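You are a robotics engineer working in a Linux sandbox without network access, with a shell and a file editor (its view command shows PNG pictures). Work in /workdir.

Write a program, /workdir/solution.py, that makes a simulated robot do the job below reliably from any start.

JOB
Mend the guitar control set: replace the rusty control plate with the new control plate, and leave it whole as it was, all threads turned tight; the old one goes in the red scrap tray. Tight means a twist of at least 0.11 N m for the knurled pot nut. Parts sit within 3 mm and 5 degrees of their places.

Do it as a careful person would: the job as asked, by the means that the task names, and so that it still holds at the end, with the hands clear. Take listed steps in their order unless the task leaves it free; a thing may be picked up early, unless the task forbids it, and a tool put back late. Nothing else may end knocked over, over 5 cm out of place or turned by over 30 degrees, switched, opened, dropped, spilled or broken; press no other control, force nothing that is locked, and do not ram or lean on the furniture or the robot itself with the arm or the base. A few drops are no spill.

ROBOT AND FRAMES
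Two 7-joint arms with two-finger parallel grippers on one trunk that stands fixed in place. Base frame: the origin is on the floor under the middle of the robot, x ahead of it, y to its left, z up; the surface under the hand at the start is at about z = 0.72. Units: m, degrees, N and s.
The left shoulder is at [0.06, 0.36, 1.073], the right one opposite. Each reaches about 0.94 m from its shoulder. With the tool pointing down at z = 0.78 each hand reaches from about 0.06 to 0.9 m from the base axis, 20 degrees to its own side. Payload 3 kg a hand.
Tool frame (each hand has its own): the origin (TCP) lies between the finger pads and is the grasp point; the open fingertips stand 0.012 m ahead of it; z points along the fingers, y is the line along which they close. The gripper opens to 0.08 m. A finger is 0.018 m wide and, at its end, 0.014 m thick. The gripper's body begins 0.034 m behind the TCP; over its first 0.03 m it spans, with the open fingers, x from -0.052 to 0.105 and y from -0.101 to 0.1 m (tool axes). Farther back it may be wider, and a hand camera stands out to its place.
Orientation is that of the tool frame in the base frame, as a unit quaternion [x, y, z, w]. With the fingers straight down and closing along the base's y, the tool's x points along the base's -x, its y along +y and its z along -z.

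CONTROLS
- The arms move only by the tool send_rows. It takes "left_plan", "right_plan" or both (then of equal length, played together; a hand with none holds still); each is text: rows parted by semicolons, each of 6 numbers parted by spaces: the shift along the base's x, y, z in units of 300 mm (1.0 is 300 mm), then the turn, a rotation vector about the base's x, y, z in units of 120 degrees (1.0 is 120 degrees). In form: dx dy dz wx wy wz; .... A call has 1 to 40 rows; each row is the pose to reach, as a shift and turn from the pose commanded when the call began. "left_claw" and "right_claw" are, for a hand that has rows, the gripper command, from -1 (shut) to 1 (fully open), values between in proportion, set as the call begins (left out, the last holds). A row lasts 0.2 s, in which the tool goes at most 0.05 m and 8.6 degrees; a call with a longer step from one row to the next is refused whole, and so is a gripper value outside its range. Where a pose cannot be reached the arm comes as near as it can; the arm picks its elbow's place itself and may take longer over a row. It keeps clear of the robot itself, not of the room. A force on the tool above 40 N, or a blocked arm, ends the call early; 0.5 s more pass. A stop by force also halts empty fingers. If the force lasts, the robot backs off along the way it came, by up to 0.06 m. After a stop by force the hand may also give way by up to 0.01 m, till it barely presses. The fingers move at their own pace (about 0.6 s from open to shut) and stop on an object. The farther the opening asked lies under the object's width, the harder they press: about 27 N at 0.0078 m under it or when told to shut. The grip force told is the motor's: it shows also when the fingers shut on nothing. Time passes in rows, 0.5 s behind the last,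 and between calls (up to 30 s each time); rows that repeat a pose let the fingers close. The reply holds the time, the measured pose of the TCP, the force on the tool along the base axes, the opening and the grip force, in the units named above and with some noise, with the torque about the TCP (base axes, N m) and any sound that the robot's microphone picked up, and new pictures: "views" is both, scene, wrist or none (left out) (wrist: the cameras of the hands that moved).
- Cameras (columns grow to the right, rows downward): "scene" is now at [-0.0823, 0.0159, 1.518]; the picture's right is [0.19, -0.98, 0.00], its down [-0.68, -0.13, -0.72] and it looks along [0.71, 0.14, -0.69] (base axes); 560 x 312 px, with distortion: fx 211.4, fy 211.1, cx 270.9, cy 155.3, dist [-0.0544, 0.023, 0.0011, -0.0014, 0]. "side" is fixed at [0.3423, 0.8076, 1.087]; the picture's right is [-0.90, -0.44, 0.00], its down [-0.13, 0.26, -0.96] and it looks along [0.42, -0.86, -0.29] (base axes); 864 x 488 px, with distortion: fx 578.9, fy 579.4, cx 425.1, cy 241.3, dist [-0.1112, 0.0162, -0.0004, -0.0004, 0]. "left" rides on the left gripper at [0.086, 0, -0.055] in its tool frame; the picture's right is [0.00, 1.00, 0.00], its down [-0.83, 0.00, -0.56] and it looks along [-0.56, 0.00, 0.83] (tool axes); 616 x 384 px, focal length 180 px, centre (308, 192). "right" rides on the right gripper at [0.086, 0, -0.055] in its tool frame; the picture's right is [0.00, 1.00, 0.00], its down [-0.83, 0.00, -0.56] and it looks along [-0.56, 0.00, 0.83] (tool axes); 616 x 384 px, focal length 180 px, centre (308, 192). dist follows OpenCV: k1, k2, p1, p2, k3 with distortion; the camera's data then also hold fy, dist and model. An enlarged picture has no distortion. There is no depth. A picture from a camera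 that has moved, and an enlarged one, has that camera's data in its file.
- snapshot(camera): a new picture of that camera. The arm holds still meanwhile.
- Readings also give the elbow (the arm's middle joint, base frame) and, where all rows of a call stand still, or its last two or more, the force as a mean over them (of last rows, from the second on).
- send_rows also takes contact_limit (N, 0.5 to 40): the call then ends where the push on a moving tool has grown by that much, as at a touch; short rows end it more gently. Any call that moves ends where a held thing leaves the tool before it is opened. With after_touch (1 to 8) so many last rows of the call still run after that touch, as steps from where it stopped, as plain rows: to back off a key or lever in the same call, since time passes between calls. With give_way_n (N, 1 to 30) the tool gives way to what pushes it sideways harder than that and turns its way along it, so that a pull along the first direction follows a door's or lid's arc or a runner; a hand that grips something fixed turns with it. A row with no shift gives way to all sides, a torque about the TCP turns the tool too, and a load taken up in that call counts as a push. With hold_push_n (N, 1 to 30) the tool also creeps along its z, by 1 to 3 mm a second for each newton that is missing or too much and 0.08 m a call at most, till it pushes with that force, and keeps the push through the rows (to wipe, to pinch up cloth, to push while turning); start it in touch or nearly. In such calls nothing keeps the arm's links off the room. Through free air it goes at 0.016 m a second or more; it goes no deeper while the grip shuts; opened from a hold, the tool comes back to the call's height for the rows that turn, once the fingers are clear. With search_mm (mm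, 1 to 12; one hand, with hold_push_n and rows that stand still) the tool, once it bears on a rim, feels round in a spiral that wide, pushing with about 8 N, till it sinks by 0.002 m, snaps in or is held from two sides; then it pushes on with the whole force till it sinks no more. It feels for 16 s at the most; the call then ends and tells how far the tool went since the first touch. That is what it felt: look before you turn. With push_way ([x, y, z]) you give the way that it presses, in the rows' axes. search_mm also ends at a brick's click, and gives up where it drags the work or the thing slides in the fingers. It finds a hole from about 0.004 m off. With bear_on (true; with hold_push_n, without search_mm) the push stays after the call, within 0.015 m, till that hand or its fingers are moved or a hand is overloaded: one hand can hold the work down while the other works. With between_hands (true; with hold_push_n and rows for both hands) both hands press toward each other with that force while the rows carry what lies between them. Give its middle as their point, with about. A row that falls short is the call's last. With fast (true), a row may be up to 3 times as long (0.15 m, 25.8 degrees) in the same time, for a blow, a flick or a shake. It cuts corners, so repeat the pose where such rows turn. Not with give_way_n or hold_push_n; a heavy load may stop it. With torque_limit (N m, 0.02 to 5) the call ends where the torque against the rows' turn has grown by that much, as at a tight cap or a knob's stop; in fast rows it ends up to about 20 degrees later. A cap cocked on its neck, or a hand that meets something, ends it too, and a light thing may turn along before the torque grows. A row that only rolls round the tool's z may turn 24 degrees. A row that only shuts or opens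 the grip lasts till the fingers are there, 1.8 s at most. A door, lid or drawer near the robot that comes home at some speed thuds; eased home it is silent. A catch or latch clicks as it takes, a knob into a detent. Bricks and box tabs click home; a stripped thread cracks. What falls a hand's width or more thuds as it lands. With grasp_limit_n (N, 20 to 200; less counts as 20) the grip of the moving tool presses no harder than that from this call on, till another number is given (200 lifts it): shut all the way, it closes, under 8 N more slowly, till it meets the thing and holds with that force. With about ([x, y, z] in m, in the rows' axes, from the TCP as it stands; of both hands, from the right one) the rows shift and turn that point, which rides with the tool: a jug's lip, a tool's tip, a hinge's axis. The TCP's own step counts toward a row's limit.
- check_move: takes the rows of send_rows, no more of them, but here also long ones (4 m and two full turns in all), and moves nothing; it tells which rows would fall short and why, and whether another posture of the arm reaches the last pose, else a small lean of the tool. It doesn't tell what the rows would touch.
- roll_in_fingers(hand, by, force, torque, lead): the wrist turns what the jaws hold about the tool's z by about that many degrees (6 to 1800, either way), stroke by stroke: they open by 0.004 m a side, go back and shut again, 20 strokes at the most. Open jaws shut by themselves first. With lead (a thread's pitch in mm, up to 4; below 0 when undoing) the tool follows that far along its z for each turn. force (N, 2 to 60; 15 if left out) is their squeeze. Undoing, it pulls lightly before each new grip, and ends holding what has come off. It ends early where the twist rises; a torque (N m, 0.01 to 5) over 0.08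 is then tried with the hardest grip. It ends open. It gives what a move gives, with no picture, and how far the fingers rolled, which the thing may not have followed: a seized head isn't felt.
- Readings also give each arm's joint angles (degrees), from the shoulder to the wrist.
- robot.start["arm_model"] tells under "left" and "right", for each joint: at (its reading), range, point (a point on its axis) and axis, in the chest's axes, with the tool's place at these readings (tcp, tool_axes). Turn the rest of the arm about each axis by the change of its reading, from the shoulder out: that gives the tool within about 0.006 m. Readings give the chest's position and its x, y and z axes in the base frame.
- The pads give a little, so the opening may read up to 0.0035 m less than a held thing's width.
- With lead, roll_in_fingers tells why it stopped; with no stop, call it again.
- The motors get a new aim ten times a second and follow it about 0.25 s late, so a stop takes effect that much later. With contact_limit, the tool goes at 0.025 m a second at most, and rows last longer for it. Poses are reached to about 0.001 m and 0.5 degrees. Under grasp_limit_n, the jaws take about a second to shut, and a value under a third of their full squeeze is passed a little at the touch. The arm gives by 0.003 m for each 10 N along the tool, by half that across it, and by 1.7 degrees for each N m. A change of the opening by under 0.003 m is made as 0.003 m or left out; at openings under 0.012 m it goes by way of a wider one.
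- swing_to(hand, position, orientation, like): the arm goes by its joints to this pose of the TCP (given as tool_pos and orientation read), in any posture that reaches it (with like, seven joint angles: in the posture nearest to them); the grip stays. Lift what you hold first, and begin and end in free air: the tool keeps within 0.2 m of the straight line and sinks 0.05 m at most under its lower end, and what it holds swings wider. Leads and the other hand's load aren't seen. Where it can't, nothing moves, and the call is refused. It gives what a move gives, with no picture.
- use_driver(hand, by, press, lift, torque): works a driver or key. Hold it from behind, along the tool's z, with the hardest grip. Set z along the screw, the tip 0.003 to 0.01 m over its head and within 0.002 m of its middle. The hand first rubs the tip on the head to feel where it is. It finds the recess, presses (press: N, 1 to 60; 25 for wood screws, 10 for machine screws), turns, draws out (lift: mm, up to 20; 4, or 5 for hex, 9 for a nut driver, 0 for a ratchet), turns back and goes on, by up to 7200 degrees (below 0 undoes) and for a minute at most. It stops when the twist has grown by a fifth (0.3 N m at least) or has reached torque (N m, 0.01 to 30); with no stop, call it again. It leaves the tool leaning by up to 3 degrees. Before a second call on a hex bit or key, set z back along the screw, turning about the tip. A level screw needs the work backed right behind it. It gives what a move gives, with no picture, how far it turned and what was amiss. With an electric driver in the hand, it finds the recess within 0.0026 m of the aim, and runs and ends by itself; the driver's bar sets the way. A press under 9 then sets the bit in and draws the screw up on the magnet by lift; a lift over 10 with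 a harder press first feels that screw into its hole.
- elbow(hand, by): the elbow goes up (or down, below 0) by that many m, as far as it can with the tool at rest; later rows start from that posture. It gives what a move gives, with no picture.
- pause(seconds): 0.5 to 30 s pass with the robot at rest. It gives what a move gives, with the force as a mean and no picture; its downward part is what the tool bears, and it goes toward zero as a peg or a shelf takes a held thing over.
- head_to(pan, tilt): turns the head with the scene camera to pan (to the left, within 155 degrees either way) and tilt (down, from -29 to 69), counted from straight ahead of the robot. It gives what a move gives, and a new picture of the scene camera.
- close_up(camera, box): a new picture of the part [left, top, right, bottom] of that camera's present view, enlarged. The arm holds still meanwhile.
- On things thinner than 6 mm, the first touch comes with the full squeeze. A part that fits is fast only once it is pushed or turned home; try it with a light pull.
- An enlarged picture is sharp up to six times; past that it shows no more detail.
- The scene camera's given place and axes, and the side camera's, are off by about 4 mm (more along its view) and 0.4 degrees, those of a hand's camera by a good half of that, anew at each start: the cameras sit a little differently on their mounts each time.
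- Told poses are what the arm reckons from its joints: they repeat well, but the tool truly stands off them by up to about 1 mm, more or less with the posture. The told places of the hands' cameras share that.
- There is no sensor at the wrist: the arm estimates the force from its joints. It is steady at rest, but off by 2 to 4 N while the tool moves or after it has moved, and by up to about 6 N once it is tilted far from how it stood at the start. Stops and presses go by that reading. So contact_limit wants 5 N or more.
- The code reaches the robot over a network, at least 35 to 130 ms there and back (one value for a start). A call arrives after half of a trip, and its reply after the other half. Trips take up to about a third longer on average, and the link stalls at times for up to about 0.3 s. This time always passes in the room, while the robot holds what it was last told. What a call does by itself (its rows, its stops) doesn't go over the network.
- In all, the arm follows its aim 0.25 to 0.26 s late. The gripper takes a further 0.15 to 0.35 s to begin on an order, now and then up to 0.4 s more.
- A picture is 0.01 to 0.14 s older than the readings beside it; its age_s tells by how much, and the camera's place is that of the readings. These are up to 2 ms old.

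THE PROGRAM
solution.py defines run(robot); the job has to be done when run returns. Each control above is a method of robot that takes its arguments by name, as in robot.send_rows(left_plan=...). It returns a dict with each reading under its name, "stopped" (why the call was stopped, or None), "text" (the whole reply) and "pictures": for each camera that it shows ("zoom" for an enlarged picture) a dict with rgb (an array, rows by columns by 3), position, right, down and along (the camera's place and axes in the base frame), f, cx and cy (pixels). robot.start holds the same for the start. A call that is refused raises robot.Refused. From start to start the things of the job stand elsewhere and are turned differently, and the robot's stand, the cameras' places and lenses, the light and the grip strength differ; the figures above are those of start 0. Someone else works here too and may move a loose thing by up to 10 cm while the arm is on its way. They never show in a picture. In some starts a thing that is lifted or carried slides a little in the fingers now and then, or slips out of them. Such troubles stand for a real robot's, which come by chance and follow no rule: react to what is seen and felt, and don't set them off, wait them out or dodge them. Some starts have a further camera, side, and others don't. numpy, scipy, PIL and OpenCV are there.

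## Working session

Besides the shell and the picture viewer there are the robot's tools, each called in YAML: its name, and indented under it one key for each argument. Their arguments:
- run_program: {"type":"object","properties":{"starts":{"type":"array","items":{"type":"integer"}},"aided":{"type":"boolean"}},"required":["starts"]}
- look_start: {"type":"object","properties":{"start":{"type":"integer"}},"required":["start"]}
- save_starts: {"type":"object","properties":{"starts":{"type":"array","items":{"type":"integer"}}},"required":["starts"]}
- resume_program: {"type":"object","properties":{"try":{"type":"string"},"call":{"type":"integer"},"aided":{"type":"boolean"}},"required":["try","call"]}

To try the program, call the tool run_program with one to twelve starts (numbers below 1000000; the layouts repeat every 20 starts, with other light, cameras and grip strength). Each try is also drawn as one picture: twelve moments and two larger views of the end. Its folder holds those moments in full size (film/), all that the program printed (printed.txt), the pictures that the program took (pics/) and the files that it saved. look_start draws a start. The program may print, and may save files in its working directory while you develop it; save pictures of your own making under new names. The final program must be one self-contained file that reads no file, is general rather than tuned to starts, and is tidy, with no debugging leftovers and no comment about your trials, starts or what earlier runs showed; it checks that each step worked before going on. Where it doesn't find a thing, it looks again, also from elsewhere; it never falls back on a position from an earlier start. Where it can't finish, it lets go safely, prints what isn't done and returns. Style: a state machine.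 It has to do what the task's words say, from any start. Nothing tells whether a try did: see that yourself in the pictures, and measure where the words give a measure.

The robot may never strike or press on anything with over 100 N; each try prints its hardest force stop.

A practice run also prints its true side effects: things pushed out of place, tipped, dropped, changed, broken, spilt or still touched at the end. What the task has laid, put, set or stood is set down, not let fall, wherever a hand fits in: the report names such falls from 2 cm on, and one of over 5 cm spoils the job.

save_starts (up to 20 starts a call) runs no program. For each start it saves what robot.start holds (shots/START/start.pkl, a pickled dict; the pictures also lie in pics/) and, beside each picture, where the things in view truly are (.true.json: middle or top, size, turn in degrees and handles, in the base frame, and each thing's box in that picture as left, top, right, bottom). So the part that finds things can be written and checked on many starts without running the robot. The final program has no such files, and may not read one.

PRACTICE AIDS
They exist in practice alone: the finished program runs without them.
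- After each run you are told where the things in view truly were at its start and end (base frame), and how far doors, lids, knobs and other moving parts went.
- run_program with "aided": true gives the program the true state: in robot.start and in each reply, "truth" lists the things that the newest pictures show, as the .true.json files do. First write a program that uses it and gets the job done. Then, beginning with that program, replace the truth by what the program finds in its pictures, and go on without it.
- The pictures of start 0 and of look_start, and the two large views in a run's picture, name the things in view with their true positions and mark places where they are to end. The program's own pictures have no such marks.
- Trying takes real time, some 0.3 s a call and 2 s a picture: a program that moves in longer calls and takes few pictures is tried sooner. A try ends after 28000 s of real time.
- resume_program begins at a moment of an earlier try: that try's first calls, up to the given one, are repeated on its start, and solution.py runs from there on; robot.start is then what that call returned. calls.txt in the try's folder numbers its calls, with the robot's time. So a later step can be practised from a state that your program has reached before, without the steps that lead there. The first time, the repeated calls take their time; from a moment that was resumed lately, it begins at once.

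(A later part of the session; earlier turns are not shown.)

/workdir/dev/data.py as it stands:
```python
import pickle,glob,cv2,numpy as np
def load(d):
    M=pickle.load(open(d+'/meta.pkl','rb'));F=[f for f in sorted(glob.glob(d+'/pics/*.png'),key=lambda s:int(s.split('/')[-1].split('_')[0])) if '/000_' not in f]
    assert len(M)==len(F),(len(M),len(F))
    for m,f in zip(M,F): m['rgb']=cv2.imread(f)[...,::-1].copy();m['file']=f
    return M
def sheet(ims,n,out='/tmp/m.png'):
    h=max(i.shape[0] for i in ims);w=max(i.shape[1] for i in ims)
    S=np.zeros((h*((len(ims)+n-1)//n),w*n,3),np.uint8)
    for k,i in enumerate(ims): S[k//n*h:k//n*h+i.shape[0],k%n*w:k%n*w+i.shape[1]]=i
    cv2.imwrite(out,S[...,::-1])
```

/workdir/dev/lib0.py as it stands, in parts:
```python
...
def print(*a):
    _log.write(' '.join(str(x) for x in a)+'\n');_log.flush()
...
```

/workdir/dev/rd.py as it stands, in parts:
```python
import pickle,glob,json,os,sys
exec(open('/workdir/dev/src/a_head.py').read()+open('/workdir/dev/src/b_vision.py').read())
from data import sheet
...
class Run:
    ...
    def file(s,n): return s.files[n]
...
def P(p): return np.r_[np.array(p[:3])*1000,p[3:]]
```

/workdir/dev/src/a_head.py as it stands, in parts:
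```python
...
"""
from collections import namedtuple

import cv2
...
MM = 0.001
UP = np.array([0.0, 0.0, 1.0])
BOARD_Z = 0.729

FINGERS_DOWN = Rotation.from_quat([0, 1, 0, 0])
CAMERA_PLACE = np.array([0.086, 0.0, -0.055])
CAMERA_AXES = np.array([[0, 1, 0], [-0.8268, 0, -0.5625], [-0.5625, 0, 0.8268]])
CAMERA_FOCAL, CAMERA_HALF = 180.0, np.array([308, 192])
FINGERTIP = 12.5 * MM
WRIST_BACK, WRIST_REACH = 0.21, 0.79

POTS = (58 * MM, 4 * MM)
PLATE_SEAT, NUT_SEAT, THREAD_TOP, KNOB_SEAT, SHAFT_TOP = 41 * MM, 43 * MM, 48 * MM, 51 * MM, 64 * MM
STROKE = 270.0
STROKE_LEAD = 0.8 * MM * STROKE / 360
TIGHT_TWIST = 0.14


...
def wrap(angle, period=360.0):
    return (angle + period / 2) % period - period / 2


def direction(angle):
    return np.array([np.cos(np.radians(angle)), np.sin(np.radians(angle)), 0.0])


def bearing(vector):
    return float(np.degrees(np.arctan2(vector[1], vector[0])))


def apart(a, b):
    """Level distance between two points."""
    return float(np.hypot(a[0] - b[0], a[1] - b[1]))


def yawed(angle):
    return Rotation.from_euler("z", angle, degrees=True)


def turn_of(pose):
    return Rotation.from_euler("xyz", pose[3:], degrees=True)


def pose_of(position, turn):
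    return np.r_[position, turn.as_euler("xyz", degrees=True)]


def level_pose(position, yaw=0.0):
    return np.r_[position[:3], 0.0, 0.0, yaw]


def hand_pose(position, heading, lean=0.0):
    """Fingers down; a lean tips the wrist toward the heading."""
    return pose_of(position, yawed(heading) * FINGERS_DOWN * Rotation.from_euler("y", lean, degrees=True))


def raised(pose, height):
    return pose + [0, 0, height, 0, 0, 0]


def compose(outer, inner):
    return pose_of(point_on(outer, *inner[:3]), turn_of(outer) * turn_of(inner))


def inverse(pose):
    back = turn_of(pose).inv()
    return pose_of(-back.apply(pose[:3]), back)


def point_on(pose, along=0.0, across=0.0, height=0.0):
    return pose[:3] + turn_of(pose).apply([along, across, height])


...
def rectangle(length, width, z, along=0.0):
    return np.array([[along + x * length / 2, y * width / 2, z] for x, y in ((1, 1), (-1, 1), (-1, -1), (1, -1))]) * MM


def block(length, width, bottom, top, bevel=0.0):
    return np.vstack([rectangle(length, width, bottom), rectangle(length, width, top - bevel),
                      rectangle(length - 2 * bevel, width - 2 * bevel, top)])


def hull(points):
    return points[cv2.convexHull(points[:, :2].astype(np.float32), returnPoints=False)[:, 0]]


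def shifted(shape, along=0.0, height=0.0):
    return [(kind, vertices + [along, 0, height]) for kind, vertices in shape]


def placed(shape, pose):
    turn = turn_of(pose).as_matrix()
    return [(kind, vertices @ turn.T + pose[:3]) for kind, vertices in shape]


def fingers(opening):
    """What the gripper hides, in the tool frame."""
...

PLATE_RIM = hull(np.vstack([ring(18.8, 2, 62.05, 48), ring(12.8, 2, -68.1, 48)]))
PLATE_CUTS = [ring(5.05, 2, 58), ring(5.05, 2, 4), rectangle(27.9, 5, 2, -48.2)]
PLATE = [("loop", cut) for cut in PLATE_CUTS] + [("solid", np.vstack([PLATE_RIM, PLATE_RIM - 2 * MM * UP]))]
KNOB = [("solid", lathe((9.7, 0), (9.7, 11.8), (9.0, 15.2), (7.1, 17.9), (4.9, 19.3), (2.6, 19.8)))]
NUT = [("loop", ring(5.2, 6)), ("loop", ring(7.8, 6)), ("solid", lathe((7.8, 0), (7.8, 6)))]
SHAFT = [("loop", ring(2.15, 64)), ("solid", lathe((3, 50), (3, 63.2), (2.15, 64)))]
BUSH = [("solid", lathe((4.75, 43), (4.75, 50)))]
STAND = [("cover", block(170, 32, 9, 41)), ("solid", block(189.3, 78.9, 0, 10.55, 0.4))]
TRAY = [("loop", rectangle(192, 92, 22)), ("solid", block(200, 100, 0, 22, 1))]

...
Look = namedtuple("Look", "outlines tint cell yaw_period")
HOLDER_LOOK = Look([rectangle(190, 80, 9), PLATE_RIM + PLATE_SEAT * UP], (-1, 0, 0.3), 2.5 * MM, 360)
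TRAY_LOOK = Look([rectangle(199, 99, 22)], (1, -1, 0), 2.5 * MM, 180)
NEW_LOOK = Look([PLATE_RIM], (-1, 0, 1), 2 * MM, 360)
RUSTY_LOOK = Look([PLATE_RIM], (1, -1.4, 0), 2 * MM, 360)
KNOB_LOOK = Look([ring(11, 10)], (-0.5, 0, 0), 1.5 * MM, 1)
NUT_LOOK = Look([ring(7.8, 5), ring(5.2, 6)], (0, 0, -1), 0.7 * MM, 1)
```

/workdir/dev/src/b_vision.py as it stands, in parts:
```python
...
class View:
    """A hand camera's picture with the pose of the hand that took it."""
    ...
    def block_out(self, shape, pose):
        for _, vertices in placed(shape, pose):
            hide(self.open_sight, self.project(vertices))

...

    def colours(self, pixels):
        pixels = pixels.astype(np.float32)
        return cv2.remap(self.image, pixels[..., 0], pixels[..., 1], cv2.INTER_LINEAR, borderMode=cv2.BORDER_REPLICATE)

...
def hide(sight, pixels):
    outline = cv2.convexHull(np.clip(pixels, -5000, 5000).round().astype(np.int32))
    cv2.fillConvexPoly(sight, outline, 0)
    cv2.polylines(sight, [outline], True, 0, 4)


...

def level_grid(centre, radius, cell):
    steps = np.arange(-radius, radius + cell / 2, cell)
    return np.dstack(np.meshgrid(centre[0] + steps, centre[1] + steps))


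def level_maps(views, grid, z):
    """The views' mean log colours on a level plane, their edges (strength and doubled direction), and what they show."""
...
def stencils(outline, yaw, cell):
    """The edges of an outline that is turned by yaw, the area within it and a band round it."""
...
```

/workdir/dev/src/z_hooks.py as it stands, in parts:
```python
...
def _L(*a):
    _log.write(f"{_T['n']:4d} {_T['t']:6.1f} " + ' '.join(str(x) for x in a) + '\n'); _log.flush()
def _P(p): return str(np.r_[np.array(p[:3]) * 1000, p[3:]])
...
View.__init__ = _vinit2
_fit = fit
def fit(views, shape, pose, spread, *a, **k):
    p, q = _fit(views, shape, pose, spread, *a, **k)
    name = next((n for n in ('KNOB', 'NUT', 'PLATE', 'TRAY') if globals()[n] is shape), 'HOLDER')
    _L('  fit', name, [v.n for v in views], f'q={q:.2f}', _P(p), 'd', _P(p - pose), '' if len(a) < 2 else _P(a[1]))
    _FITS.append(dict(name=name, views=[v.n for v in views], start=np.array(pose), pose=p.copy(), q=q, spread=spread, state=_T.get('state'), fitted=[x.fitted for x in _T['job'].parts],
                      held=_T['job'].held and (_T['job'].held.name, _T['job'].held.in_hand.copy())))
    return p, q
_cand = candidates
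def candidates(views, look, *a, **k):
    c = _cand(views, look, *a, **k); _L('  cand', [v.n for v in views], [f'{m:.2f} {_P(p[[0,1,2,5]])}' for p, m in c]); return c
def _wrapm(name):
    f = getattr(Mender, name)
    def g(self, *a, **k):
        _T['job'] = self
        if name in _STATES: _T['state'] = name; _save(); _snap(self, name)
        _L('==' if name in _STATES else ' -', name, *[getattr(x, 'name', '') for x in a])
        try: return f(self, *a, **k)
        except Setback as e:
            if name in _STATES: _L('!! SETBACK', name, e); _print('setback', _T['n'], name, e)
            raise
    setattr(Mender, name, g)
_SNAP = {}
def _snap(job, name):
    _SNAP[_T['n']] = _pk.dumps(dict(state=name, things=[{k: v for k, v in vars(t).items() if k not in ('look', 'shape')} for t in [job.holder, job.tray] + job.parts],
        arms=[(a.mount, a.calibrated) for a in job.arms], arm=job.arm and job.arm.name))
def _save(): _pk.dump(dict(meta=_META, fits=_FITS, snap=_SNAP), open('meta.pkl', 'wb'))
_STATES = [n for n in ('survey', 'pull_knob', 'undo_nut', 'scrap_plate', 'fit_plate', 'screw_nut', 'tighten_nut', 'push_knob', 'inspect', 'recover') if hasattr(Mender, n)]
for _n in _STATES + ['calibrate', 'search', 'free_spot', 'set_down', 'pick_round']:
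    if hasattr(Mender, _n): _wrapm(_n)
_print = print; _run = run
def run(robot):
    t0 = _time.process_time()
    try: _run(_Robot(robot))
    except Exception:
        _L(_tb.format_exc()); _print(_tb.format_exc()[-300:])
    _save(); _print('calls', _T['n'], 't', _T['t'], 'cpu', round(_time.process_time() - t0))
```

```bash
cd /workdir/dev; cat > t7.py <<'E'
from rd import *
def small(R,n,k):
    m=R.meta[n];rgb=cv2.imread(R.file(n))[...,::-1];r=cv2.resize(rgb,None,fx=1/k,fy=1/k,interpolation=cv2.INTER_AREA)
    return View(dict(rgb=r,f=m['f']/k,cx=m['cx']/k,cy=m['cy']/k),m['hand'],m['opening'],m['mount'])
A=[(d.split('/')[-1],f) for d in sorted(glob.glob('/workdir/runs/019*')) for f in Run(d.split('/')[-1]).fits if f['held'] and f['name'] in('NUT','KNOB')]
import time
for name in('NUT','KNOB'):
  for r,f in A:
    if f['name']!=name or f['start'][2]<.8: continue
    R=Run(r);n=f['views'][0];v=small(R,n,2);s0=level_pose(f['start']);out=[]
    for dz in(0,.003):
        p,q=fit([v],globals()[name],raised(s0,dz),(1*MM,1*MM,3*MM,2,4,0),(20,14,10,6,4,3,2,2));out.append(f'{q:.2f} {P(p-s0)[:5].round(1)}')
    print(name,r[4:],n,*out)
E
python3 t7.py
```

```text
NUT start0 274 0.64 [-0.5 -0.2  0.1  0.1 -8.1] 0.43 [ 0.3  0.1  2.8 -0.   5.4]
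NUT start0 345 0.62 [ 0.1 -0.4  0.4  0.4 -3. ] 0.50 [-0.6 -0.1  2.3 -0.  -9.3]
NUT start1 309 0.95 [ 0.4 -0.3  0.5  0.   1.5] 0.87 [ 0.2 -0.3  0.6  0.   1.5]
NUT start10 284 0.88 [ 0.3 -0.2 -0.8  0.2  1.2] 0.40 [-0.1 -0.   2.3  0.2 -3. ]
NUT start10 357 0.91 [ 0.3  0.5  0.1 -0.1  1.3] 0.65 [-0.5  0.3  2.2 -0.4 -8.1]
NUT start11 283 0.86 [ 0.4 -0.2 -0.2 -0.3  1.8] 0.19 [-0.4 -0.   2.5  0.1 -8. ]
NUT start11 359 0.83 [ 0.2 -0.1 -0.2  0.   1.6] 0.14 [-0.2 -0.   3.1 -0.1 -3. ]
NUT start3 293 0.89 [0.3 0.  0.1 0.  1.5] 0.40 [-0.   0.   1.  -0.1 -4.1]
NUT start5 268 0.93 [ 0.3 -0.3 -0.1 -0.2  2.2] 0.67 [-0.4 -0.2  1.7 -0.1 -6.4]
NUT start6 270 0.70 [ 0.2 -0.2  1.3 -0.1 -1.7] 0.68 [-0.1 -0.2  1.6 -0.2 -0.9]
NUT start6 344 0.58 [-0.1  0.1  0.6 -0.2 -3.8] 0.42 [-0.1 -0.4  2.7 -0.2 -2.7]
NUT start7 282 0.93 [ 0.2 -0.3 -0.5  0.1  2.1] 0.24 [-0.1  0.2  3.9 -0.2 -3.7]
NUT start7 358 0.91 [ 0.3 -0.   0.  -0.1  1.4] 0.91 [ 0.1 -0.   0.2 -0.2  1.4]
NUT start9 287 0.86 [ 0.3 -0.3  0.2  0.   1.3] 0.45 [-0.  -0.3  1.3  0.1 -4.6]
NUT start9 364 0.79 [ 0.2 -0.  -0.4  0.2  0.8] 0.17 [-0.2 -0.1  2.8 -0.1 -5.1]
KNOB start0 412 0.86 [-0.5 -0.   0.5  0.  -1.4] 0.89 [-0.6 -0.   0.6  0.1 -1.7]
KNOB start0 436 0.76 [-0.5 -0.1  0.8  0.1 -1. ] 0.80 [-0.6 -0.1  0.9  0.1 -1.3]
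KNOB start10 437 0.80 [-0.5 -0.3  1.   0.1 -1.2] 0.91 [-0.7 -0.3  1.2  0.  -1.5]
KNOB start10 461 0.83 [-0.7 -0.1  1.  -0.1 -1.3] 0.94 [-0.8 -0.1  1.2 -0.1 -1.6]
KNOB start11 423 0.95 [-0.5  0.4  0.4 -0.1 -1.3] 0.97 [-0.5  0.4  0.5 -0.1 -1.3]
KNOB start11 449 0.81 [-0.5 -0.5  0.6  0.2 -0.9] 0.89 [-0.6 -0.5  0.9  0.3 -1.5]
KNOB start7 435 0.64 [ 0.  -0.2  0.1  0.1 -0.1] 0.62 [-0.3 -0.2  0.5  0.1 -0.7]
KNOB start7 459 0.62 [ 0.  -0.2  0.2  0.1  0. ] 0.74 [-0.4 -0.2  0.8  0.1 -1.1]
KNOB start9 433 0.88 [-0.4 -0.3  0.5  0.1 -1.1] 0.93 [-0.4 -0.4  0.7  0.1 -1.6]
KNOB start9 456 0.93 [-0.5 -0.4  0.4  0.2 -1.6] 0.93 [-0.6 -0.4  0.5  0.2 -1.7]
```

```bash
cd /workdir/dev/src; mkdir -p old; cp *.py old/; python3 - <<'E'
def sub(f,a,b):
    s=open(f).read(); assert s.count(a)==1,(f,a,s.count(a)); open(f,'w').write(s.replace(a,b))
f='a_head.py'
sub(f,'from collections import namedtuple\n','from collections import Counter, namedtuple\nfrom contextlib import suppress\nfrom enum import Enum\n')
sub(f,'BOARD_Z = 0.729\n','TABLE_Z = 0.72\nBOARD_Z = TABLE_Z + 9 * MM\nCLEAR_Z = BOARD_Z + 0.097\nCELL = 2 * MM\n')
sub(f,'WRIST_BACK, WRIST_REACH = 0.21, 0.79\n','WRIST_BACK, WRIST_REACH = 0.21, 0.79\nLEAN_BACK, LEAN_AHEAD = -20, 38\n')
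sub(f,'''STROKE = 270.0
STROKE_LEAD = 0.8 * MM * STROKE / 360
TIGHT_TWIST = 0.14
''','''BASE_TOP, KNOB_RADIUS, KNOB_HEIGHT, TRAY_FLOOR = 10.55 * MM, 9.7 * MM, 19.8 * MM, 4 * MM
LEAD = 0.8 * MM / 360
STROKE, THREAD_STROKES = 270.0, 8
TIGHT_TWIST, NUT_SQUEEZE, KNOB_PUSH = 0.12, 36, 26
''')
sub(f,'''def level_pose(position, yaw=0.0):''','''def tilt(pose):
    return float(np.degrees(np.arccos(np.clip(turn_of(pose).apply(UP)[2], -1, 1))))


def level_pose(position, yaw=0.0):''')
sub(f,'''PLATE_RIM = hull(''','''def gripper_points(opening):
    """Points all through the fingers, the gripper's body and the wrist, in the tool frame."""
    half = opening / MM / 2
    boxes = (np.mgrid[-9:9:4j, half:half + 14:3j, -8:10:3j], np.mgrid[-12:12:4j, half:half + 28:5j, -34:-20:2j],
             np.mgrid[-52:105:24j, 0:101:15j, -64:-34:4j], np.mgrid[-55:55:14j, 0:55:7j, -200:-64:14j])
    points = np.vstack([box.reshape(3, -1).T for box in boxes]) * MM
    return np.vstack([points, points * [1, -1, 1]])


PLATE_RIM = hull(''')
sub(f,'TRAY = [("loop", rectangle(192, 92, 22)), ("solid", block(200, 100, 0, 22, 1))]','TRAY = [("loop", rectangle(194, 94, 21)), ("solid", block(199.4, 99.4, 0, 20.6))]')
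sub(f,'TRAY_LOOK = Look([rectangle(199, 99, 22)]','TRAY_LOOK = Look([rectangle(198, 98, 20)]')
f='b_vision.py'
sub(f,'''    def colours(self, pixels):''','''    def same_sight(self, pose, z):
        """The pose, shifted along its line of sight to the height z."""
        return np.r_[self.eye + (pose[:3] - self.eye) * (z - self.eye[2]) / (pose[2] - self.eye[2]), pose[3:]]

    def colours(self, pixels):''')
sub(f,'''def level_grid(''','''def best_fit(views, shape, guesses, spread):
    return max((fit(views, shape, guess, spread) for guess in guesses), key=lambda result: result[1])


def level_grid(''')
E
cat > c_arm.py <<'E'


# ---------------------------------------------------------------- motion

class Setback(Exception):
    """A step went wrong; another attempt may mend it."""


class Arm:
    """One arm with its gripper and camera. Moves are planned from the measured pose."""

    def __init__(self, robot, name):
        self.robot, self.name = robot, name
        self.side = 1 if name == "left" else -1
        self.shoulder = np.array([0.06, 0.36 * self.side, 1.073])
        self.mount, self.calibrated, self.snaps = np.zeros(6), False, 0
        self.pose = self.opening = self.squeeze = self.twist = None
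        self.read(robot.start)

    def read(self, reply):
        self.pose = pose_of(reply[f"{self.name}_tool_pos"], Rotation.from_quat(reply[f"{self.name}_orientation"]))
        self.opening, self.squeeze = reply[f"{self.name}_width"], reply[f"{self.name}_grip_force"]
        self.twist = reply[f"{self.name}_moment"][2]
        self.snaps += "snap" in reply["text"]
        return reply

    @property
    def gripping(self):
        return self.squeeze > 5 and self.opening > 1.2 * MM

    def neutral(self, position):
        """The heading that puts the last joint in the middle of its range."""
        return bearing(position[:3] - self.shoulder) - 54 * self.side

    def heading(self, pose):
        return self.neutral(pose) + wrap(bearing(turn_of(pose).apply([-1, 0, 0])) - self.neutral(pose))

    def stretch(self, pose):
        return apart(point_on(pose, height=-WRIST_BACK), self.shoulder)

    def effort(self, pose):
        """How awkward a pose is for the arm; infinite out of its reach."""
        stretch, swing = self.stretch(pose), abs(self.heading(pose) - self.neutral(pose))
        return 10 * stretch + swing / 50 if stretch < WRIST_REACH and swing < 155 else np.inf

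    def drawn_in(self, pose):
        """The pose, shifted toward the shoulder as far as is needed to reach it."""
        excess = max(self.stretch(pose) - WRIST_REACH + 0.01, 0)
        return pose + np.r_[excess * direction(bearing(self.shoulder - pose[:3])), 0, 0, 0]

    def play(self, rows, opening=None, **limits):
        """Runs rows of shifts and rotation vectors; tells whether the call was stopped."""
        scaled = np.asarray(rows, float) / ([0.3] * 3 + [120] * 3)
        order = {f"{self.name}_plan": "; ".join(" ".join(f"{value:.6f}" for value in row) for row in scaled)}
        if opening is not None:
            order[f"{self.name}_claw"] = float(np.clip(opening / 0.04 - 1, -1, 1))
        return bool(self.read(self.robot.send_rows(**order, **limits))["stopped"])

    def rest(self, opening=None, **limits):
        self.play([np.zeros(6)], opening, **limits)

    def move(self, goal, pace=0.04, **options):
        """Goes straight to a pose through free air, turning the way that the last joint allows."""
        first, last = self.heading(self.pose), self.heading(goal)
        ends = yawed(-first) * turn_of(self.pose), yawed(-last) * turn_of(goal)
        tilts = Slerp([0, 1], Rotation.from_quat([end.as_quat() for end in ends]))
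        angle = abs(last - first) + np.degrees((ends[1] * ends[0].inv()).magnitude())
        shift = goal[:3] - self.pose[:3]
        count = int(np.ceil(max(np.linalg.norm(shift) / pace, angle / 8, 1)))
        shares = np.arange(1, min(count, 21) + 1) / count
        turns = [yawed(first + share * (last - first)) * tilts(share) * turn_of(self.pose).inv() for share in shares]
        rows = [np.r_[share * shift, turn.as_rotvec(degrees=True)] for share, turn in zip(shares, turns)]
        intended = self.pose[:3] + rows[-1][:3]
        if self.play(rows + rows[-1:] * 2, **options):
            raise Setback(f"the {self.name} hand was stopped on its way")
        if np.linalg.norm(self.pose[:3] - intended) > 6 * MM:
            raise Setback(f"the {self.name} hand fell short of its aim")
        if count > len(rows):
            self.move(goal, pace, **options)

    def settle(self, goal):
        for _ in range(2):
            if np.linalg.norm(goal[:3] - self.pose[:3]) > 0.5 * MM:
                self.move(goal)

    def travel(self, goal):
        """Goes to a pose by way of a height that clears the work."""
        pace = 0.025 if self.gripping else 0.04
        turn = np.degrees((turn_of(goal) * turn_of(self.pose).inv()).magnitude())
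        if apart(goal, self.pose) > 8 * MM or turn > 5:
            self.rise_to(CLEAR_Z)
            self.move(raised(goal, max(CLEAR_Z - goal[2], 0)), pace)
        if np.linalg.norm(goal[:3] - self.pose[:3]) > 2 * MM:
            self.move(goal, pace)

    def rise_to(self, z):
        if self.pose[2] < z - 2 * MM:
            self.move(raised(self.pose, z - self.pose[2]), 0.02)

    def lift(self, height, pace=4 * MM, **limits):
        """Shifts up, or down if the height is negative; tells whether the call was stopped."""
        count = int(np.ceil(abs(height) / pace))
        return self.play(np.outer(np.arange(1, count + 1) / count, [0, 0, height, 0, 0, 0]), **limits)

    def feel(self, depth, force=5):
        """Creeps down; tells whether it touched something."""
        return self.lift(-depth, 1 * MM, contact_limit=force)

    def descend(self, goal):
        """Goes down to a pose below, where nothing should be met."""
        self.settle(raised(goal, self.pose[2] - goal[2]))
        self.move(goal, 5 * MM, contact_limit=9)

    def roll(self, angle, rise=0.0):
        """Turns about the upright fingers."""
        count = max(int(np.ceil(abs(angle) / 23)), 1)
        if self.play(np.outer(np.arange(1, count + 1) / count, [0, 0, rise, 0, 0, angle])):
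            raise Setback(f"the {self.name} hand was stopped as it turned")

    def yields_to_pull(self):
        """Pulls lightly at what the fingers hold; tells whether it comes along."""
        before = self.pose[2]
        self.lift(2 * MM)
        if self.pose[2] - before > 1.2 * MM:
            return True
        self.lift(-2 * MM)
        return False

    def look(self, target, zoom):
        """An enlarged picture round a point."""
        seen = CAMERA_AXES @ (compose(inverse(self.pose), level_pose(target))[:3] - CAMERA_PLACE)
        half = CAMERA_HALF / zoom
        middle = np.clip(CAMERA_HALF + CAMERA_FOCAL * seen[:2] / max(seen[2], 0.01), half, 2 * CAMERA_HALF - half)
        box = [int(round(value)) for value in np.r_[middle - half, middle + half]]
        picture = self.robot.close_up(camera=self.name, box=box)["pictures"]["zoom"]
        return View(picture, self.pose, self.opening, self.mount)

    def withdraw(self):
        self.rise_to(CLEAR_Z + 0.05)
        self.move(hand_pose([0.42, 0.45 * self.side, 1.0], 0), opening=0.08)
E
cat > d_bench.py <<'E'


# ---------------------------------------------------------------- the things

State = Enum("State", "SURVEY FIND PULL_KNOB UNDO_NUT PICK_UP PARK SCRAP_PLATE FIT_PLATE START_NUT TIGHTEN_NUT "
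                      "FIT_KNOB PRESS_KNOB INSPECT RECOVER GIVE_UP END")
Status = Enum("Status", "FAST SEATED HELD LOOSE SCRAPPED")


class Thing:
    """Something on the bench. Its pose is that of the middle of its underside."""
    zoom, least_share = 1.5, 0.35
    spread = search_spread = (4 * MM, 4 * MM, 0, 0, 0, 3)
    levels = (BOARD_Z, TABLE_Z)
    fitted = False

    def __init__(self, name, look):
        self.name, self.look = name, look
        self.pose, self.lost = None, False

    def postures(self, pose):
        """The ways in which it may lie where a search puts it."""
        return [pose + [0, 0, 0, 0, 0, way] for way in (0, 180)]


class Tray(Thing):
    shape, zoom = TRAY, 1.4


class Holder(Thing):
    zoom, least_share = 2, 0.6

    def __init__(self, knobs, nuts, plates):
        super().__init__("holder", HOLDER_LOOK)
        self.pots, self.plates = list(zip(knobs, nuts)), plates

    @property
    def shape(self):
        shape = []
        for knob, nut in self.pots:
            shape += placed(KNOB, knob.seat) if knob.fitted else shifted(SHAFT, knob.seat[0])
            shape += placed(NUT, nut.seat) if nut.fitted else shifted(BUSH, nut.seat[0])
        for plate in self.plates:
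            shape += placed(PLATE, plate.seat) if plate.fitted else []
        return shape + STAND

    @property
    def facing(self):
        """The heading square to the holder that looks away from the robot."""
        return wrap(self.pose[5] + 90, 180)


class Part(Thing):
    """A thing that has a seat on the holder. One that is askew is to be put down and taken anew."""
    levels = (BOARD_Z, TABLE_Z, BOARD_Z + TRAY_FLOOR, BOARD_Z + BASE_TOP, BOARD_Z + NUT_SEAT)
    zoom, least_share, lean_limit, footprint = 2.5, 0.42, 3, (26, 60)

    def __init__(self, name, look, seat, status=Status.FAST):
        super().__init__(name, look)
        self.seat, self.status = level_pose(seat), status
        self.in_hand, self.askew = None, False

    @property
    def fitted(self):
        return self.status in (Status.FAST, Status.SEATED)

    @property
    def lean(self):
        """The lean of the hand that keeps the held part upright."""
        up = turn_of(self.in_hand).apply(UP)
        return float(np.degrees(np.arctan2(up[0], -up[2])))

    def postures(self, pose):
        return [pose]

    def grips(self, pose, heading):
        """Poses of the hand that take the part at that pose, each with its drawback."""
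        return [(abs(turn) / 10 + 2 * abs(lean), hand_pose(pose[:3] + self.grip_height * UP, heading + turn, lean))
                for turn in range(-165, 181, 15) for lean in (0, -10, -20, 10, 20)]


class Knob(Part):
    shape, width, grip_height, perches = KNOB, 18.5 * MM, 14 * MM, (0.5 * MM,)
    search_spread = spread = (4 * MM, 4 * MM, 0, 0, 0, 15)
    take_off, put_on, fasten = State.PULL_KNOB, State.FIT_KNOB, State.PRESS_KNOB

    def postures(self, pose):
        middle = pose[:3] + KNOB_RADIUS * UP
        return [pose] + [np.r_[middle - KNOB_HEIGHT / 2 * direction(yaw - 90), 90, 0, yaw] for yaw in range(0, 360, 30)]

    def grips(self, pose, heading):
        if tilt(pose) < 45:
            return super().grips(pose, heading)
        place, dome = point_on(pose, height=8 * MM) + 6 * MM * UP, bearing(turn_of(pose).apply(UP))
        return [(0, hand_pose(place, dome, LEAN_AHEAD)), (0, hand_pose(place, dome + 180, LEAN_BACK))]


class Nut(Part):
    shape, width, grip_height, perches = NUT, 14.4 * MM, 13.2 * MM, (THREAD_TOP - NUT_SEAT, 7 * MM)
    take_off, put_on, fasten = State.UNDO_NUT, State.START_NUT, State.TIGHTEN_NUT


class Plate(Part):
    shape, width, grip_height, perches = PLATE, 32.9 * MM, 7.6 * MM, (0, 4 * MM, 9 * MM)
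    zoom, least_share, lean_limit, footprint = 1.5, 0.38, 25, (180, 76)
    search_spread = (4 * MM, 4 * MM, 4 * MM, 3, 3, 3)
    take_off, put_on = State.PICK_UP, State.FIT_PLATE
    postures = Thing.postures

    def grips(self, pose, heading):
        return [(abs(lean), compose(pose, hand_pose([POTS[1], 0, self.grip_height], way, lean)))
                for way in (0, 180) for lean in range(-16, 17, 2)]


class Bench:
    """What is known of the things."""

    def __init__(self):
        pots = list(zip(("outer", "middle"), POTS))
        self.knobs = [Knob(f"{name} knob", KNOB_LOOK, [along, 0, KNOB_SEAT]) for name, along in pots]
        self.nuts = [Nut(f"{name} nut", NUT_LOOK, [along, 0, NUT_SEAT]) for name, along in pots]
        self.old = Plate("rusty plate", RUSTY_LOOK, [0, 0, PLATE_SEAT])
        self.new = Plate("new plate", NEW_LOOK, [0, 0, PLATE_SEAT], Status.LOOSE)
        self.holder = Holder(self.knobs, self.nuts, [self.old, self.new])
        self.tray = Tray("scrap tray", TRAY_LOOK)
        self.parts = self.knobs + self.nuts + [self.old, self.new]
        self.things = [self.holder, self.tray] + self.parts

    @property
    def held(self):
        return next((part for part in self.parts if part.status is Status.HELD), None)

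    def seat(self, part):
        return compose(self.holder.pose, part.seat)

    def where(self, thing):
        return self.seat(thing) if thing.fitted else thing.pose

    def goals(self, part):
        """The poses at which the part may end."""
        if part is self.old:
            return [compose(self.tray.pose, level_pose(TRAY_FLOOR * UP, way)) for way in (0, 180)]
        return [self.seat(part) + [0, 0, 0, 0, 0, way] for way in ((0,) if part is self.new else (0, 120, 240))]

    def others(self, thing):
        """The other things that stand in known places."""
        return [other for other in self.things
                if other not in (thing, self.held) and not other.lost and self.where(other) is not None]

    def lies_on(self, part, thing, half_length, half_width):
        place = compose(inverse(thing.pose), part.pose)
        return part.status is Status.LOOSE and abs(place[0]) < half_length and abs(place[1]) < half_width

    def undone(self):
        return ([] if self.old.status is Status.SCRAPPED else [self.old]) + [
            part for part in [self.new] + self.nuts + self.knobs if part.status is not Status.FAST]


class Relief:
    """The height of the known things round a place, with a margin at their sides."""

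    def __init__(self, bench, part, place):
        self.grid = level_grid(place, 0.32, CELL)
        self.heights = np.zeros(self.grid.shape[:2], np.float32)
        self.gripper = gripper_points(part.width + 14 * MM)
        for other in bench.others(part):
            for _, vertices in placed(other.shape, bench.where(other)):
                bare = np.ones(self.heights.shape, np.uint8)
                hide(bare, (vertices[:, :2] - self.grid[0, 0]) / CELL)
                self.heights[bare == 0] = np.maximum(self.heights[bare == 0], vertices[:, 2].max())

    def cells(self, points):
        index = np.clip(((points[..., :2] - self.grid[0, 0]) / CELL).round().astype(int), 0, len(self.grid) - 1)
        return self.heights[index[..., 1], index[..., 0]]

    def clashes(self, hand):
        """How many of the open gripper's points would be inside something."""
        points = hand[:3] + turn_of(hand).apply(self.gripper)
        return int((self.cells(points) > points[:, 2]).sum())
E
cat > e_job.py <<'E'


# ---------------------------------------------------------------- seeing and handling

class Worker:
    """The skills that the states share. One arm works at a time; the other waits aside."""

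    def __init__(self, robot):
        self.robot, self.bench = robot, Bench()
        self.holder = self.bench.holder
        self.arms = [Arm(robot, "left"), Arm(robot, "right")]
        self.arm = None
        self.clutter = None

    def engage(self, arm):
        if self.arm not in (None, arm):
            self.arm.withdraw()
        self.arm = arm
        if not arm.calibrated:
            self.calibrate()
        return arm

    def engage_for(self, part):
        seat = self.bench.seat(part)
        return self.engage(min(self.arms, key=lambda arm: apart(arm.shoulder, seat) - 0.02 * (arm is self.arm)))

    def view(self, place, zoom):
        view, held = self.arm.look(place, zoom), self.bench.held
        if held:
            view.block_out(held.shape, compose(view.hand, held.in_hand))
        return view

    def view_from(self, place, heading, height, zoom, back=0.0):
        arm = self.arm
        heading = arm.neutral(place) + np.clip(wrap(heading - arm.neutral(place)), -145, 145)
        arm.travel(arm.drawn_in(hand_pose(place[:3] + height * UP - back * direction(heading), heading)))
        return self.view(place, zoom)

    def accept(self, thing, pose, share):
        """Takes over a fitted pose if enough of the thing's edges confirm it; tells whether they do."""
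        confirmed = share > thing.least_share * (1 if self.arm.calibrated else 0.6)
        if confirmed:
            thing.pose, thing.lost = pose, False
        return confirmed

    def sight(self, thing, target=None):
        """Measures a thing from where the hand is."""
        view = self.view(thing.pose if target is None else target, thing.zoom)
        ahead = np.r_[direction(self.arm.heading(view.hand)), 0, 0, 0]
        guesses = [thing.pose + offset * MM * ahead for offset in (0, -2.5, 2.5)]
        if not self.accept(thing, *best_fit([view], thing.shape, guesses, thing.spread)):
            thing.lost = True
            raise Setback(f"the {thing.name} is not where it was")

    def confirm(self, thing, guesses):
        """Checks from two sides whether a thing has one of these poses."""
        views = [self.view_from(guesses[0], self.holder.facing + turn * self.arm.side, 0.12, thing.zoom)
                 for turn in (0, -90)]
        return self.accept(thing, *best_fit(views, thing.shape, guesses, thing.search_spread))

    def calibrate(self):
        """Finds the camera's mount from views all round the holder."""
        arm, holder = self.arm, self.holder
        arm.travel(arm.drawn_in(hand_pose(point_on(holder.pose, height=0.13), holder.facing)))
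        self.sight(holder)
        middle = point_on(holder.pose, height=0.035)
        views = [self.view_from(middle, arm.neutral(middle) + turn * arm.side, height, 2)
                 for turn, height in ((140, 0.065), (70, 0.10), (0, 0.075), (-70, 0.10), (-140, 0.065))]
        mount, pose = arm.mount.copy(), holder.pose
        for reaches in ((14, 12, 10, 8, 6), (8, 6, 4, 3), (6, 4, 3, 2, 2)):
            pose, share = fit(views, holder.shape, pose, holder.spread, reaches, mount)
        if share < 0.55:
            holder.lost = True
            raise Setback(f"the {arm.name} camera's views of the holder disagree")
        arm.mount, arm.calibrated, holder.pose = mount, True, pose

    def search(self, thing, around, radius, known):
        """Looks for a thing from one side after another, leaving out the known things; tells whether it is found."""
        centre = np.r_[around[:2], BOARD_Z]
        for turn, back in ((0, 0.04), (-70, 0.02), (60, 0.02)):
            view = self.view_from(centre, self.holder.facing + turn * self.arm.side, 0.10 + radius / 2, 1.3, back)
            for other in known:
                view.block_out(other.shape, self.bench.where(other))
            for pose, merit in candidates([view], thing.look, centre, radius):
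                guesses = [guess for z in thing.levels for guess in thing.postures(view.same_sight(pose, z))]
                if merit > 0.55 and self.confirm(thing, guesses):
                    return True
        return False

    def hover(self, thing, aim, height):
        """Comes over the pose of the hand that aim() gives, measures the thing, and returns the corrected aim."""
        arm = self.arm
        if np.isinf(arm.effort(aim())):
            raise Setback(f"the {thing.name} is out of the {arm.name} hand's reach")
        arm.travel(raised(aim(), height))
        self.sight(thing, raised(aim(), -0.03) if thing is self.holder else None)
        arm.travel(raised(aim(), height))
        if self.bench.held:
            self.check_grip(self.bench.held)
        return aim()

    def over_pot(self, part, height, above=0.035):
        """Comes over the pose that has the hand at that height above the part's seat."""
        return self.hover(self.holder, lambda: hand_pose(self.bench.seat(part)[:3] + height * UP, self.holder.facing),
                          above)

    def scan_bench(self):
        """Maps how far from bare the bench is on the robot's side of the holder."""
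        centre = np.r_[self.holder.pose[:2], BOARD_Z] - 0.12 * direction(self.holder.facing)
        grid = level_grid(centre, 0.2, CELL)
        logs, _, shown = level_maps([self.view_from(centre, self.holder.facing, 0.16, 1.15, 0.01)], grid, BOARD_Z)
        slopes = np.sqrt(sum((slope ** 2).sum(2) for slope in np.gradient(logs, axis=(0, 1))))
        self.clutter = grid, cv2.blur(slopes + 1 - shown, (2, 2))

    def hand_for(self, place, heading):
        """The pose of the hand that holds its part at a place, as upright as the hand can lean."""
        part = self.bench.held
        hand = hand_pose(np.zeros(3), heading, np.clip(part.lean, LEAN_BACK, LEAN_AHEAD))
        return hand + np.r_[place[:3] - compose(hand, part.in_hand)[:3], 0, 0, 0]

    def free_spot(self, part):
        """The pose of the hand that has the held part on a bare patch near its seat."""
        if self.clutter is None:
            self.scan_bench()
        (grid, clutter), self.clutter = self.clutter, None
        facing, relief = self.holder.facing, Relief(self.bench, part, self.holder.pose)
        footprint = (stencils(rectangle(*part.footprint, 0), facing, CELL)[1] > 0).astype(np.uint8)
        cost = cv2.dilate(clutter + (relief.cells(grid) > 0), footprint)
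        cost += np.linalg.norm(grid - self.bench.seat(part)[:2], axis=2)
        cost[(grid - self.holder.pose[:2]) @ direction(facing)[:2] > 0] = np.inf
        hand = self.hand_for(BOARD_Z * UP, facing)
        for index in np.argsort(cost, axis=None)[:np.sum(cost < 0.6)]:
            goal = hand + np.r_[grid.reshape(-1, 2)[index], 0, 0, 0, 0]
            if np.isfinite(self.arm.effort(goal)) and not relief.clashes(raised(goal, TABLE_Z - BOARD_Z)):
                return goal
        raise Setback(f"there is no bare place for the {part.name}")

    def plan_grip(self, part, heading):
        """The arm, and the pose of its hand in the part's frame, that suit both ends of the part's way."""
        pose, goals = self.bench.where(part), self.bench.goals(part)
        relief, plans = Relief(self.bench, part, pose), []
        for drawback, hand in part.grips(pose, heading):
            grip, clashes = compose(inverse(pose), hand), relief.clashes(hand)
            for arm in self.arms:
                delivery = min([arm.effort(compose(goal, grip)) for goal in goals] + [40])
                cost = drawback + arm.effort(hand) + delivery + 0.5 * (arm is not self.arm)
                plans.append((cost + 100 * np.sqrt(clashes), arm, grip))
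        cost, arm, grip = min(plans, key=lambda plan: plan[0])
        if np.isinf(cost):
            raise Setback(f"the {part.name} is out of reach")
        return arm, grip

    def check_grip(self, part):
        if abs(self.arm.opening - part.width) > 2.5 * MM:
            raise Setback(f"the {part.name} is not in the fingers")

    def clasp(self, part, squeeze=200):
        self.arm.rest(0, grasp_limit_n=squeeze)
        self.check_grip(part)

    def take(self, part, pose):
        """Notes that the part, which is at that pose, now goes with the hand."""
        part.status, part.in_hand = Status.HELD, compose(inverse(self.arm.pose), pose)

    def release(self, part, status):
        part.status, part.pose, part.askew = status, compose(self.arm.pose, part.in_hand), False
        self.arm.rest(self.arm.opening + 10 * MM)

    def set_down(self, part, goal, levels):
        """Lowers the held part till it, or a fingertip, touches one of these levels; lets go and looks at it."""
        arm = self.arm
        arm.travel(raised(goal, 0.035))
        arm.descend(raised(goal, 14 * MM))
        if not arm.feel(32 * MM) or not arm.gripping:
            raise Setback(f"the {part.name} met nothing to rest on")
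        self.release(part, Status.LOOSE)
        lowest = min(part.pose[2], arm.pose[2] - FINGERTIP)
        part.pose = level_pose(np.r_[part.pose[:2], min(levels, key=lambda z: abs(z - lowest))], part.pose[5])
        arm.rise_to(arm.pose[2] + 0.04)
        self.sight(part)

    def gauge(self, plate):
        """Measures how a plate sits in the fingers."""
        expected = compose(self.arm.pose, plate.in_hand)
        view = self.arm.look(expected, plate.zoom)
        slid = [compose(raised(expected, -drop * MM), [0, 0, 0, 0, pitch, 0]) for drop in (0, 3) for pitch in (0, -7, 7)]
        pose, share = best_fit([view], plate.shape, slid, (3 * MM, 3 * MM, 3 * MM, 2, 3, 3))
        if share < 0.55:
            raise Setback(f"the {plate.name} is not seen in the fingers")
        plate.in_hand = compose(inverse(view.hand), pose)

    def gap_under(self, plate, pose):
        """How far the plate, at that pose, is above its seat at the pots."""
        return max(point_on(pose, along)[2] for along in POTS) - self.bench.seat(plate)[2]

    def grip_knob(self, knob):
        """Shuts the fingers on a knob that is on its shaft."""
        self.arm.rest(knob.width + 14 * MM)
        self.arm.descend(self.over_pot(knob, knob.grip_height))
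        self.clasp(knob)

    def straddle(self, nut):
        """Lowers the open fingers round a nut on its pot; returns the place at which they just clear the plate."""
        arm = self.arm
        arm.rest(nut.width + 10 * MM)
        floor = self.over_pot(nut, FINGERTIP)
        arm.descend(raised(floor, 4 * MM))
        if not arm.feel(12 * MM):
            raise Setback("the fingers did not meet the plate")
        place = np.r_[floor[:2], arm.pose[2] + 0.8 * MM]
        arm.lift(1.5 * MM)
        return place

    def stroke(self, nut, place, angle):
        """Swings the open fingers back, shuts them on the nut and turns it, following its thread."""
        arm = self.arm
        heading = arm.neutral(place) - np.sign(angle) * STROKE / 2
        arm.roll(heading - arm.heading(arm.pose))
        arm.settle(hand_pose(place + max(-angle * LEAD, 0) * UP, heading))
        self.clasp(nut, NUT_SQUEEZE)
        arm.roll(angle, angle * LEAD)


# ---------------------------------------------------------------- the state machine

class Mender(Worker):
    """Each state is the method of its name. It works on the subject, and next_state() then chooses what follows."""
    MOST_ATTEMPTS, MOST_STEPS = 6, 120

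    def __init__(self, robot):
        super().__init__(robot)
        self.subject, self.trouble = None, None
        self.setbacks, self.attempt = Counter(), 0
        self.snaps_before = 0

    def work(self):
        state, steps = State.SURVEY, 0
        while state is not State.END:
            self.attempt, steps = self.setbacks[state, self.subject], steps + 1
            try:
                state = getattr(self, state.name.lower())(self.subject) or self.next_state()
            except (Setback, self.robot.Refused) as trouble:
                state = self.note_setback(state, trouble)
            if steps == self.MOST_STEPS and state is not State.END:
                state = State.GIVE_UP

    def note_setback(self, state, trouble):
        self.trouble = trouble
        self.setbacks[state, self.subject] += 1
        count = self.setbacks[state, self.subject]
        if isinstance(self.subject, Part) and count % 2 == 0 and state not in (State.FIND, State.PICK_UP):
            self.subject.askew = True
        return State.RECOVER if count < self.MOST_ATTEMPTS else State.GIVE_UP

    def next_state(self):
        bench = self.bench
        if not any(arm.calibrated for arm in self.arms):
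            return State.SURVEY
        self.subject = next((thing for thing in bench.things if thing.lost), None)
        if self.subject:
            return State.FIND
        stripping = bench.old.status is not Status.SCRAPPED
        in_the_way = [part for part in bench.parts if not part.fitted and bench.lies_on(part, self.holder, 0.11, 0.05)]
        to_strip = [part for part in bench.knobs + bench.nuts if part.fitted and stripping]
        self.subject = part = bench.held or next(iter(in_the_way + to_strip + bench.undone()), None)
        if part is None:
            return State.INSPECT
        if part.status is Status.LOOSE:
            return State.PICK_UP
        if part.fitted:
            return part.take_off if stripping or part.askew else part.fasten
        if part.askew or abs(part.lean) > part.lean_limit or part is not bench.undone()[0]:
            return State.PARK
        return State.SCRAP_PLATE if stripping else part.put_on

    def survey(self, _):
        """Finds the holder, first from where the hands are and then from other places."""
        centre, self.arm = np.array([0.62, 0.0, BOARD_Z]), None
        for arm in self.arms if self.attempt else ():
            ahead, turn = ((0.5, 0), (0.42, 25), (0.58, -25))[self.attempt % 3]
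            arm.travel(hand_pose([ahead, 0.22 * arm.side, 1.02], -turn * arm.side))
        views = [arm.look(centre, 1) for arm in self.arms]
        self.holder.pose, merit = candidates(views, HOLDER_LOOK, centre, 0.36)[0]
        if merit < 0.5:
            raise Setback("the holder is not to be seen")
        for arm in self.arms:
            arm.withdraw()
        self.engage_for(self.bench.knobs[0])
        self.bench.tray.lost = self.bench.new.lost = True

    def find(self, thing):
        """Looks for a thing on its own pot, then on the bare bench, then on top of the other things."""
        around, radius = (self.holder.pose, 0.3) if thing.pose is None else (thing.pose, 0.3 if self.attempt else 0.15)
        if isinstance(thing, Part) and thing.pose is not None and apart(around, self.bench.seat(thing)) < 0.03:
            if self.confirm(thing, [raised(self.bench.seat(thing), height) for height in thing.perches]):
                return
        others = self.bench.others(thing)
        alike = [other for other in others if type(other) is type(thing)]
        if not (self.search(thing, around, radius, others) or self.search(thing, around, radius, alike)):
            raise Setback(f"the {thing.name} is not to be seen")

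    def pull_knob(self, knob):
        arm = self.engage_for(knob)
        self.scan_bench()
        self.grip_knob(knob)
        self.take(knob, self.bench.seat(knob))
        arm.lift(SHAFT_TOP - KNOB_SEAT + 7 * MM, 2 * MM)
        self.check_grip(knob)

    def undo_nut(self, nut):
        arm = self.engage_for(nut)
        self.scan_bench()
        place = self.straddle(nut)
        for count in range(2 * THREAD_STROKES):
            self.stroke(nut, place, STROKE)
            if count >= THREAD_STROKES - 2 and arm.yields_to_pull():
                break
            arm.rest(nut.width + 10 * MM)
        else:
            raise Setback(f"the {nut.name} does not come off")
        self.take(nut, raised(self.bench.seat(nut), THREAD_TOP - NUT_SEAT + 2 * MM))
        arm.lift(SHAFT_TOP - THREAD_TOP + 5 * MM)
        self.check_grip(nut)

    def pick_up(self, part):
        bench = self.bench
        arm, grip = self.plan_grip(part, self.holder.facing + (0, 0, 45, -45, 90, -90)[self.attempt])
        self.engage(arm).rest(part.width + 14 * MM)
        hand = self.hover(self.holder if part.fitted else part, lambda: compose(bench.where(part), grip), 0.05)
        arm.descend(raised(hand, 7 * MM))
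        arm.feel(15 * MM)
        arm.lift(max(hand[2] - arm.pose[2], 0.8 * MM))
        arm.settle(raised(hand, arm.pose[2] - hand[2]))
        if not part.fitted:
            self.sight(part)
        self.clasp(part)
        self.take(part, bench.where(part))
        arm.lift(0.035)
        self.check_grip(part)

    def park(self, part):
        self.set_down(part, self.free_spot(part), (BOARD_Z, TABLE_Z))

    def scrap_plate(self, plate):
        bench = self.bench

        def aim():
            return min((compose(goal, inverse(plate.in_hand)) for goal in bench.goals(plate)), key=self.arm.effort)

        self.gauge(plate)
        self.hover(bench.tray, aim, 0.09)
        self.gauge(plate)
        self.set_down(plate, aim(), [bench.tray.pose[2] + TRAY_FLOOR])
        if not bench.lies_on(plate, bench.tray, 0.02, 0.03):
            raise Setback(f"the {plate.name} is not in the tray")
        plate.status = Status.SCRAPPED

    def fit_plate(self, plate):
        arm = self.arm

        def aim():
            return compose(self.bench.seat(plate), inverse(plate.in_hand))

        self.gauge(plate)
        self.hover(self.holder, aim, 0.05)
        self.gauge(plate)
        arm.descend(raised(aim(), 0.03))
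        self.gauge(plate)
        arm.descend(raised(aim(), 0.026))
        if arm.feel(14 * MM):
            raise Setback(f"the {plate.name} does not pass the shafts")
        arm.settle(raised(aim(), 0.012))
        arm.feel(20 * MM)
        self.gauge(plate)
        if self.gap_under(plate, compose(arm.pose, plate.in_hand)) > 5 * MM:
            arm.rest(hold_push_n=8, search_mm=2)
            arm.feel(12 * MM, 8)
        self.release(plate, Status.LOOSE)
        arm.rise_to(arm.pose[2] + 0.05)
        guesses = [raised(self.bench.seat(plate), height) for height in plate.perches]
        plate.lost = not self.accept(plate, *best_fit([self.view(plate.pose, plate.zoom)], plate.shape, guesses,
                                                      plate.search_spread))
        if plate.lost or self.gap_under(plate, plate.pose) > 2.5 * MM:
            raise Setback(f"the {plate.name} has not gone down over the pots")
        plate.status = Status.FAST

    def start_nut(self, nut):
        arm = self.arm
        top = self.over_pot(nut, THREAD_TOP - NUT_SEAT + abs(nut.in_hand[2]))
        top = hand_pose(top[:3], arm.neutral(top) + STROKE / 2)
        arm.move(raised(top, 0.026))
        arm.descend(raised(top, 8 * MM))
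        if not arm.feel(15 * MM, 6):
            raise Setback(f"the {nut.name} did not meet its thread")
        arm.lift(-1 * MM)
        arm.roll(-STROKE, -STROKE * LEAD)
        self.check_grip(nut)
        self.release(nut, Status.SEATED)

    def tighten_nut(self, nut):
        """Runs the nut down, then turns on till the twist that lets off as the fingers open shows it to be tight.

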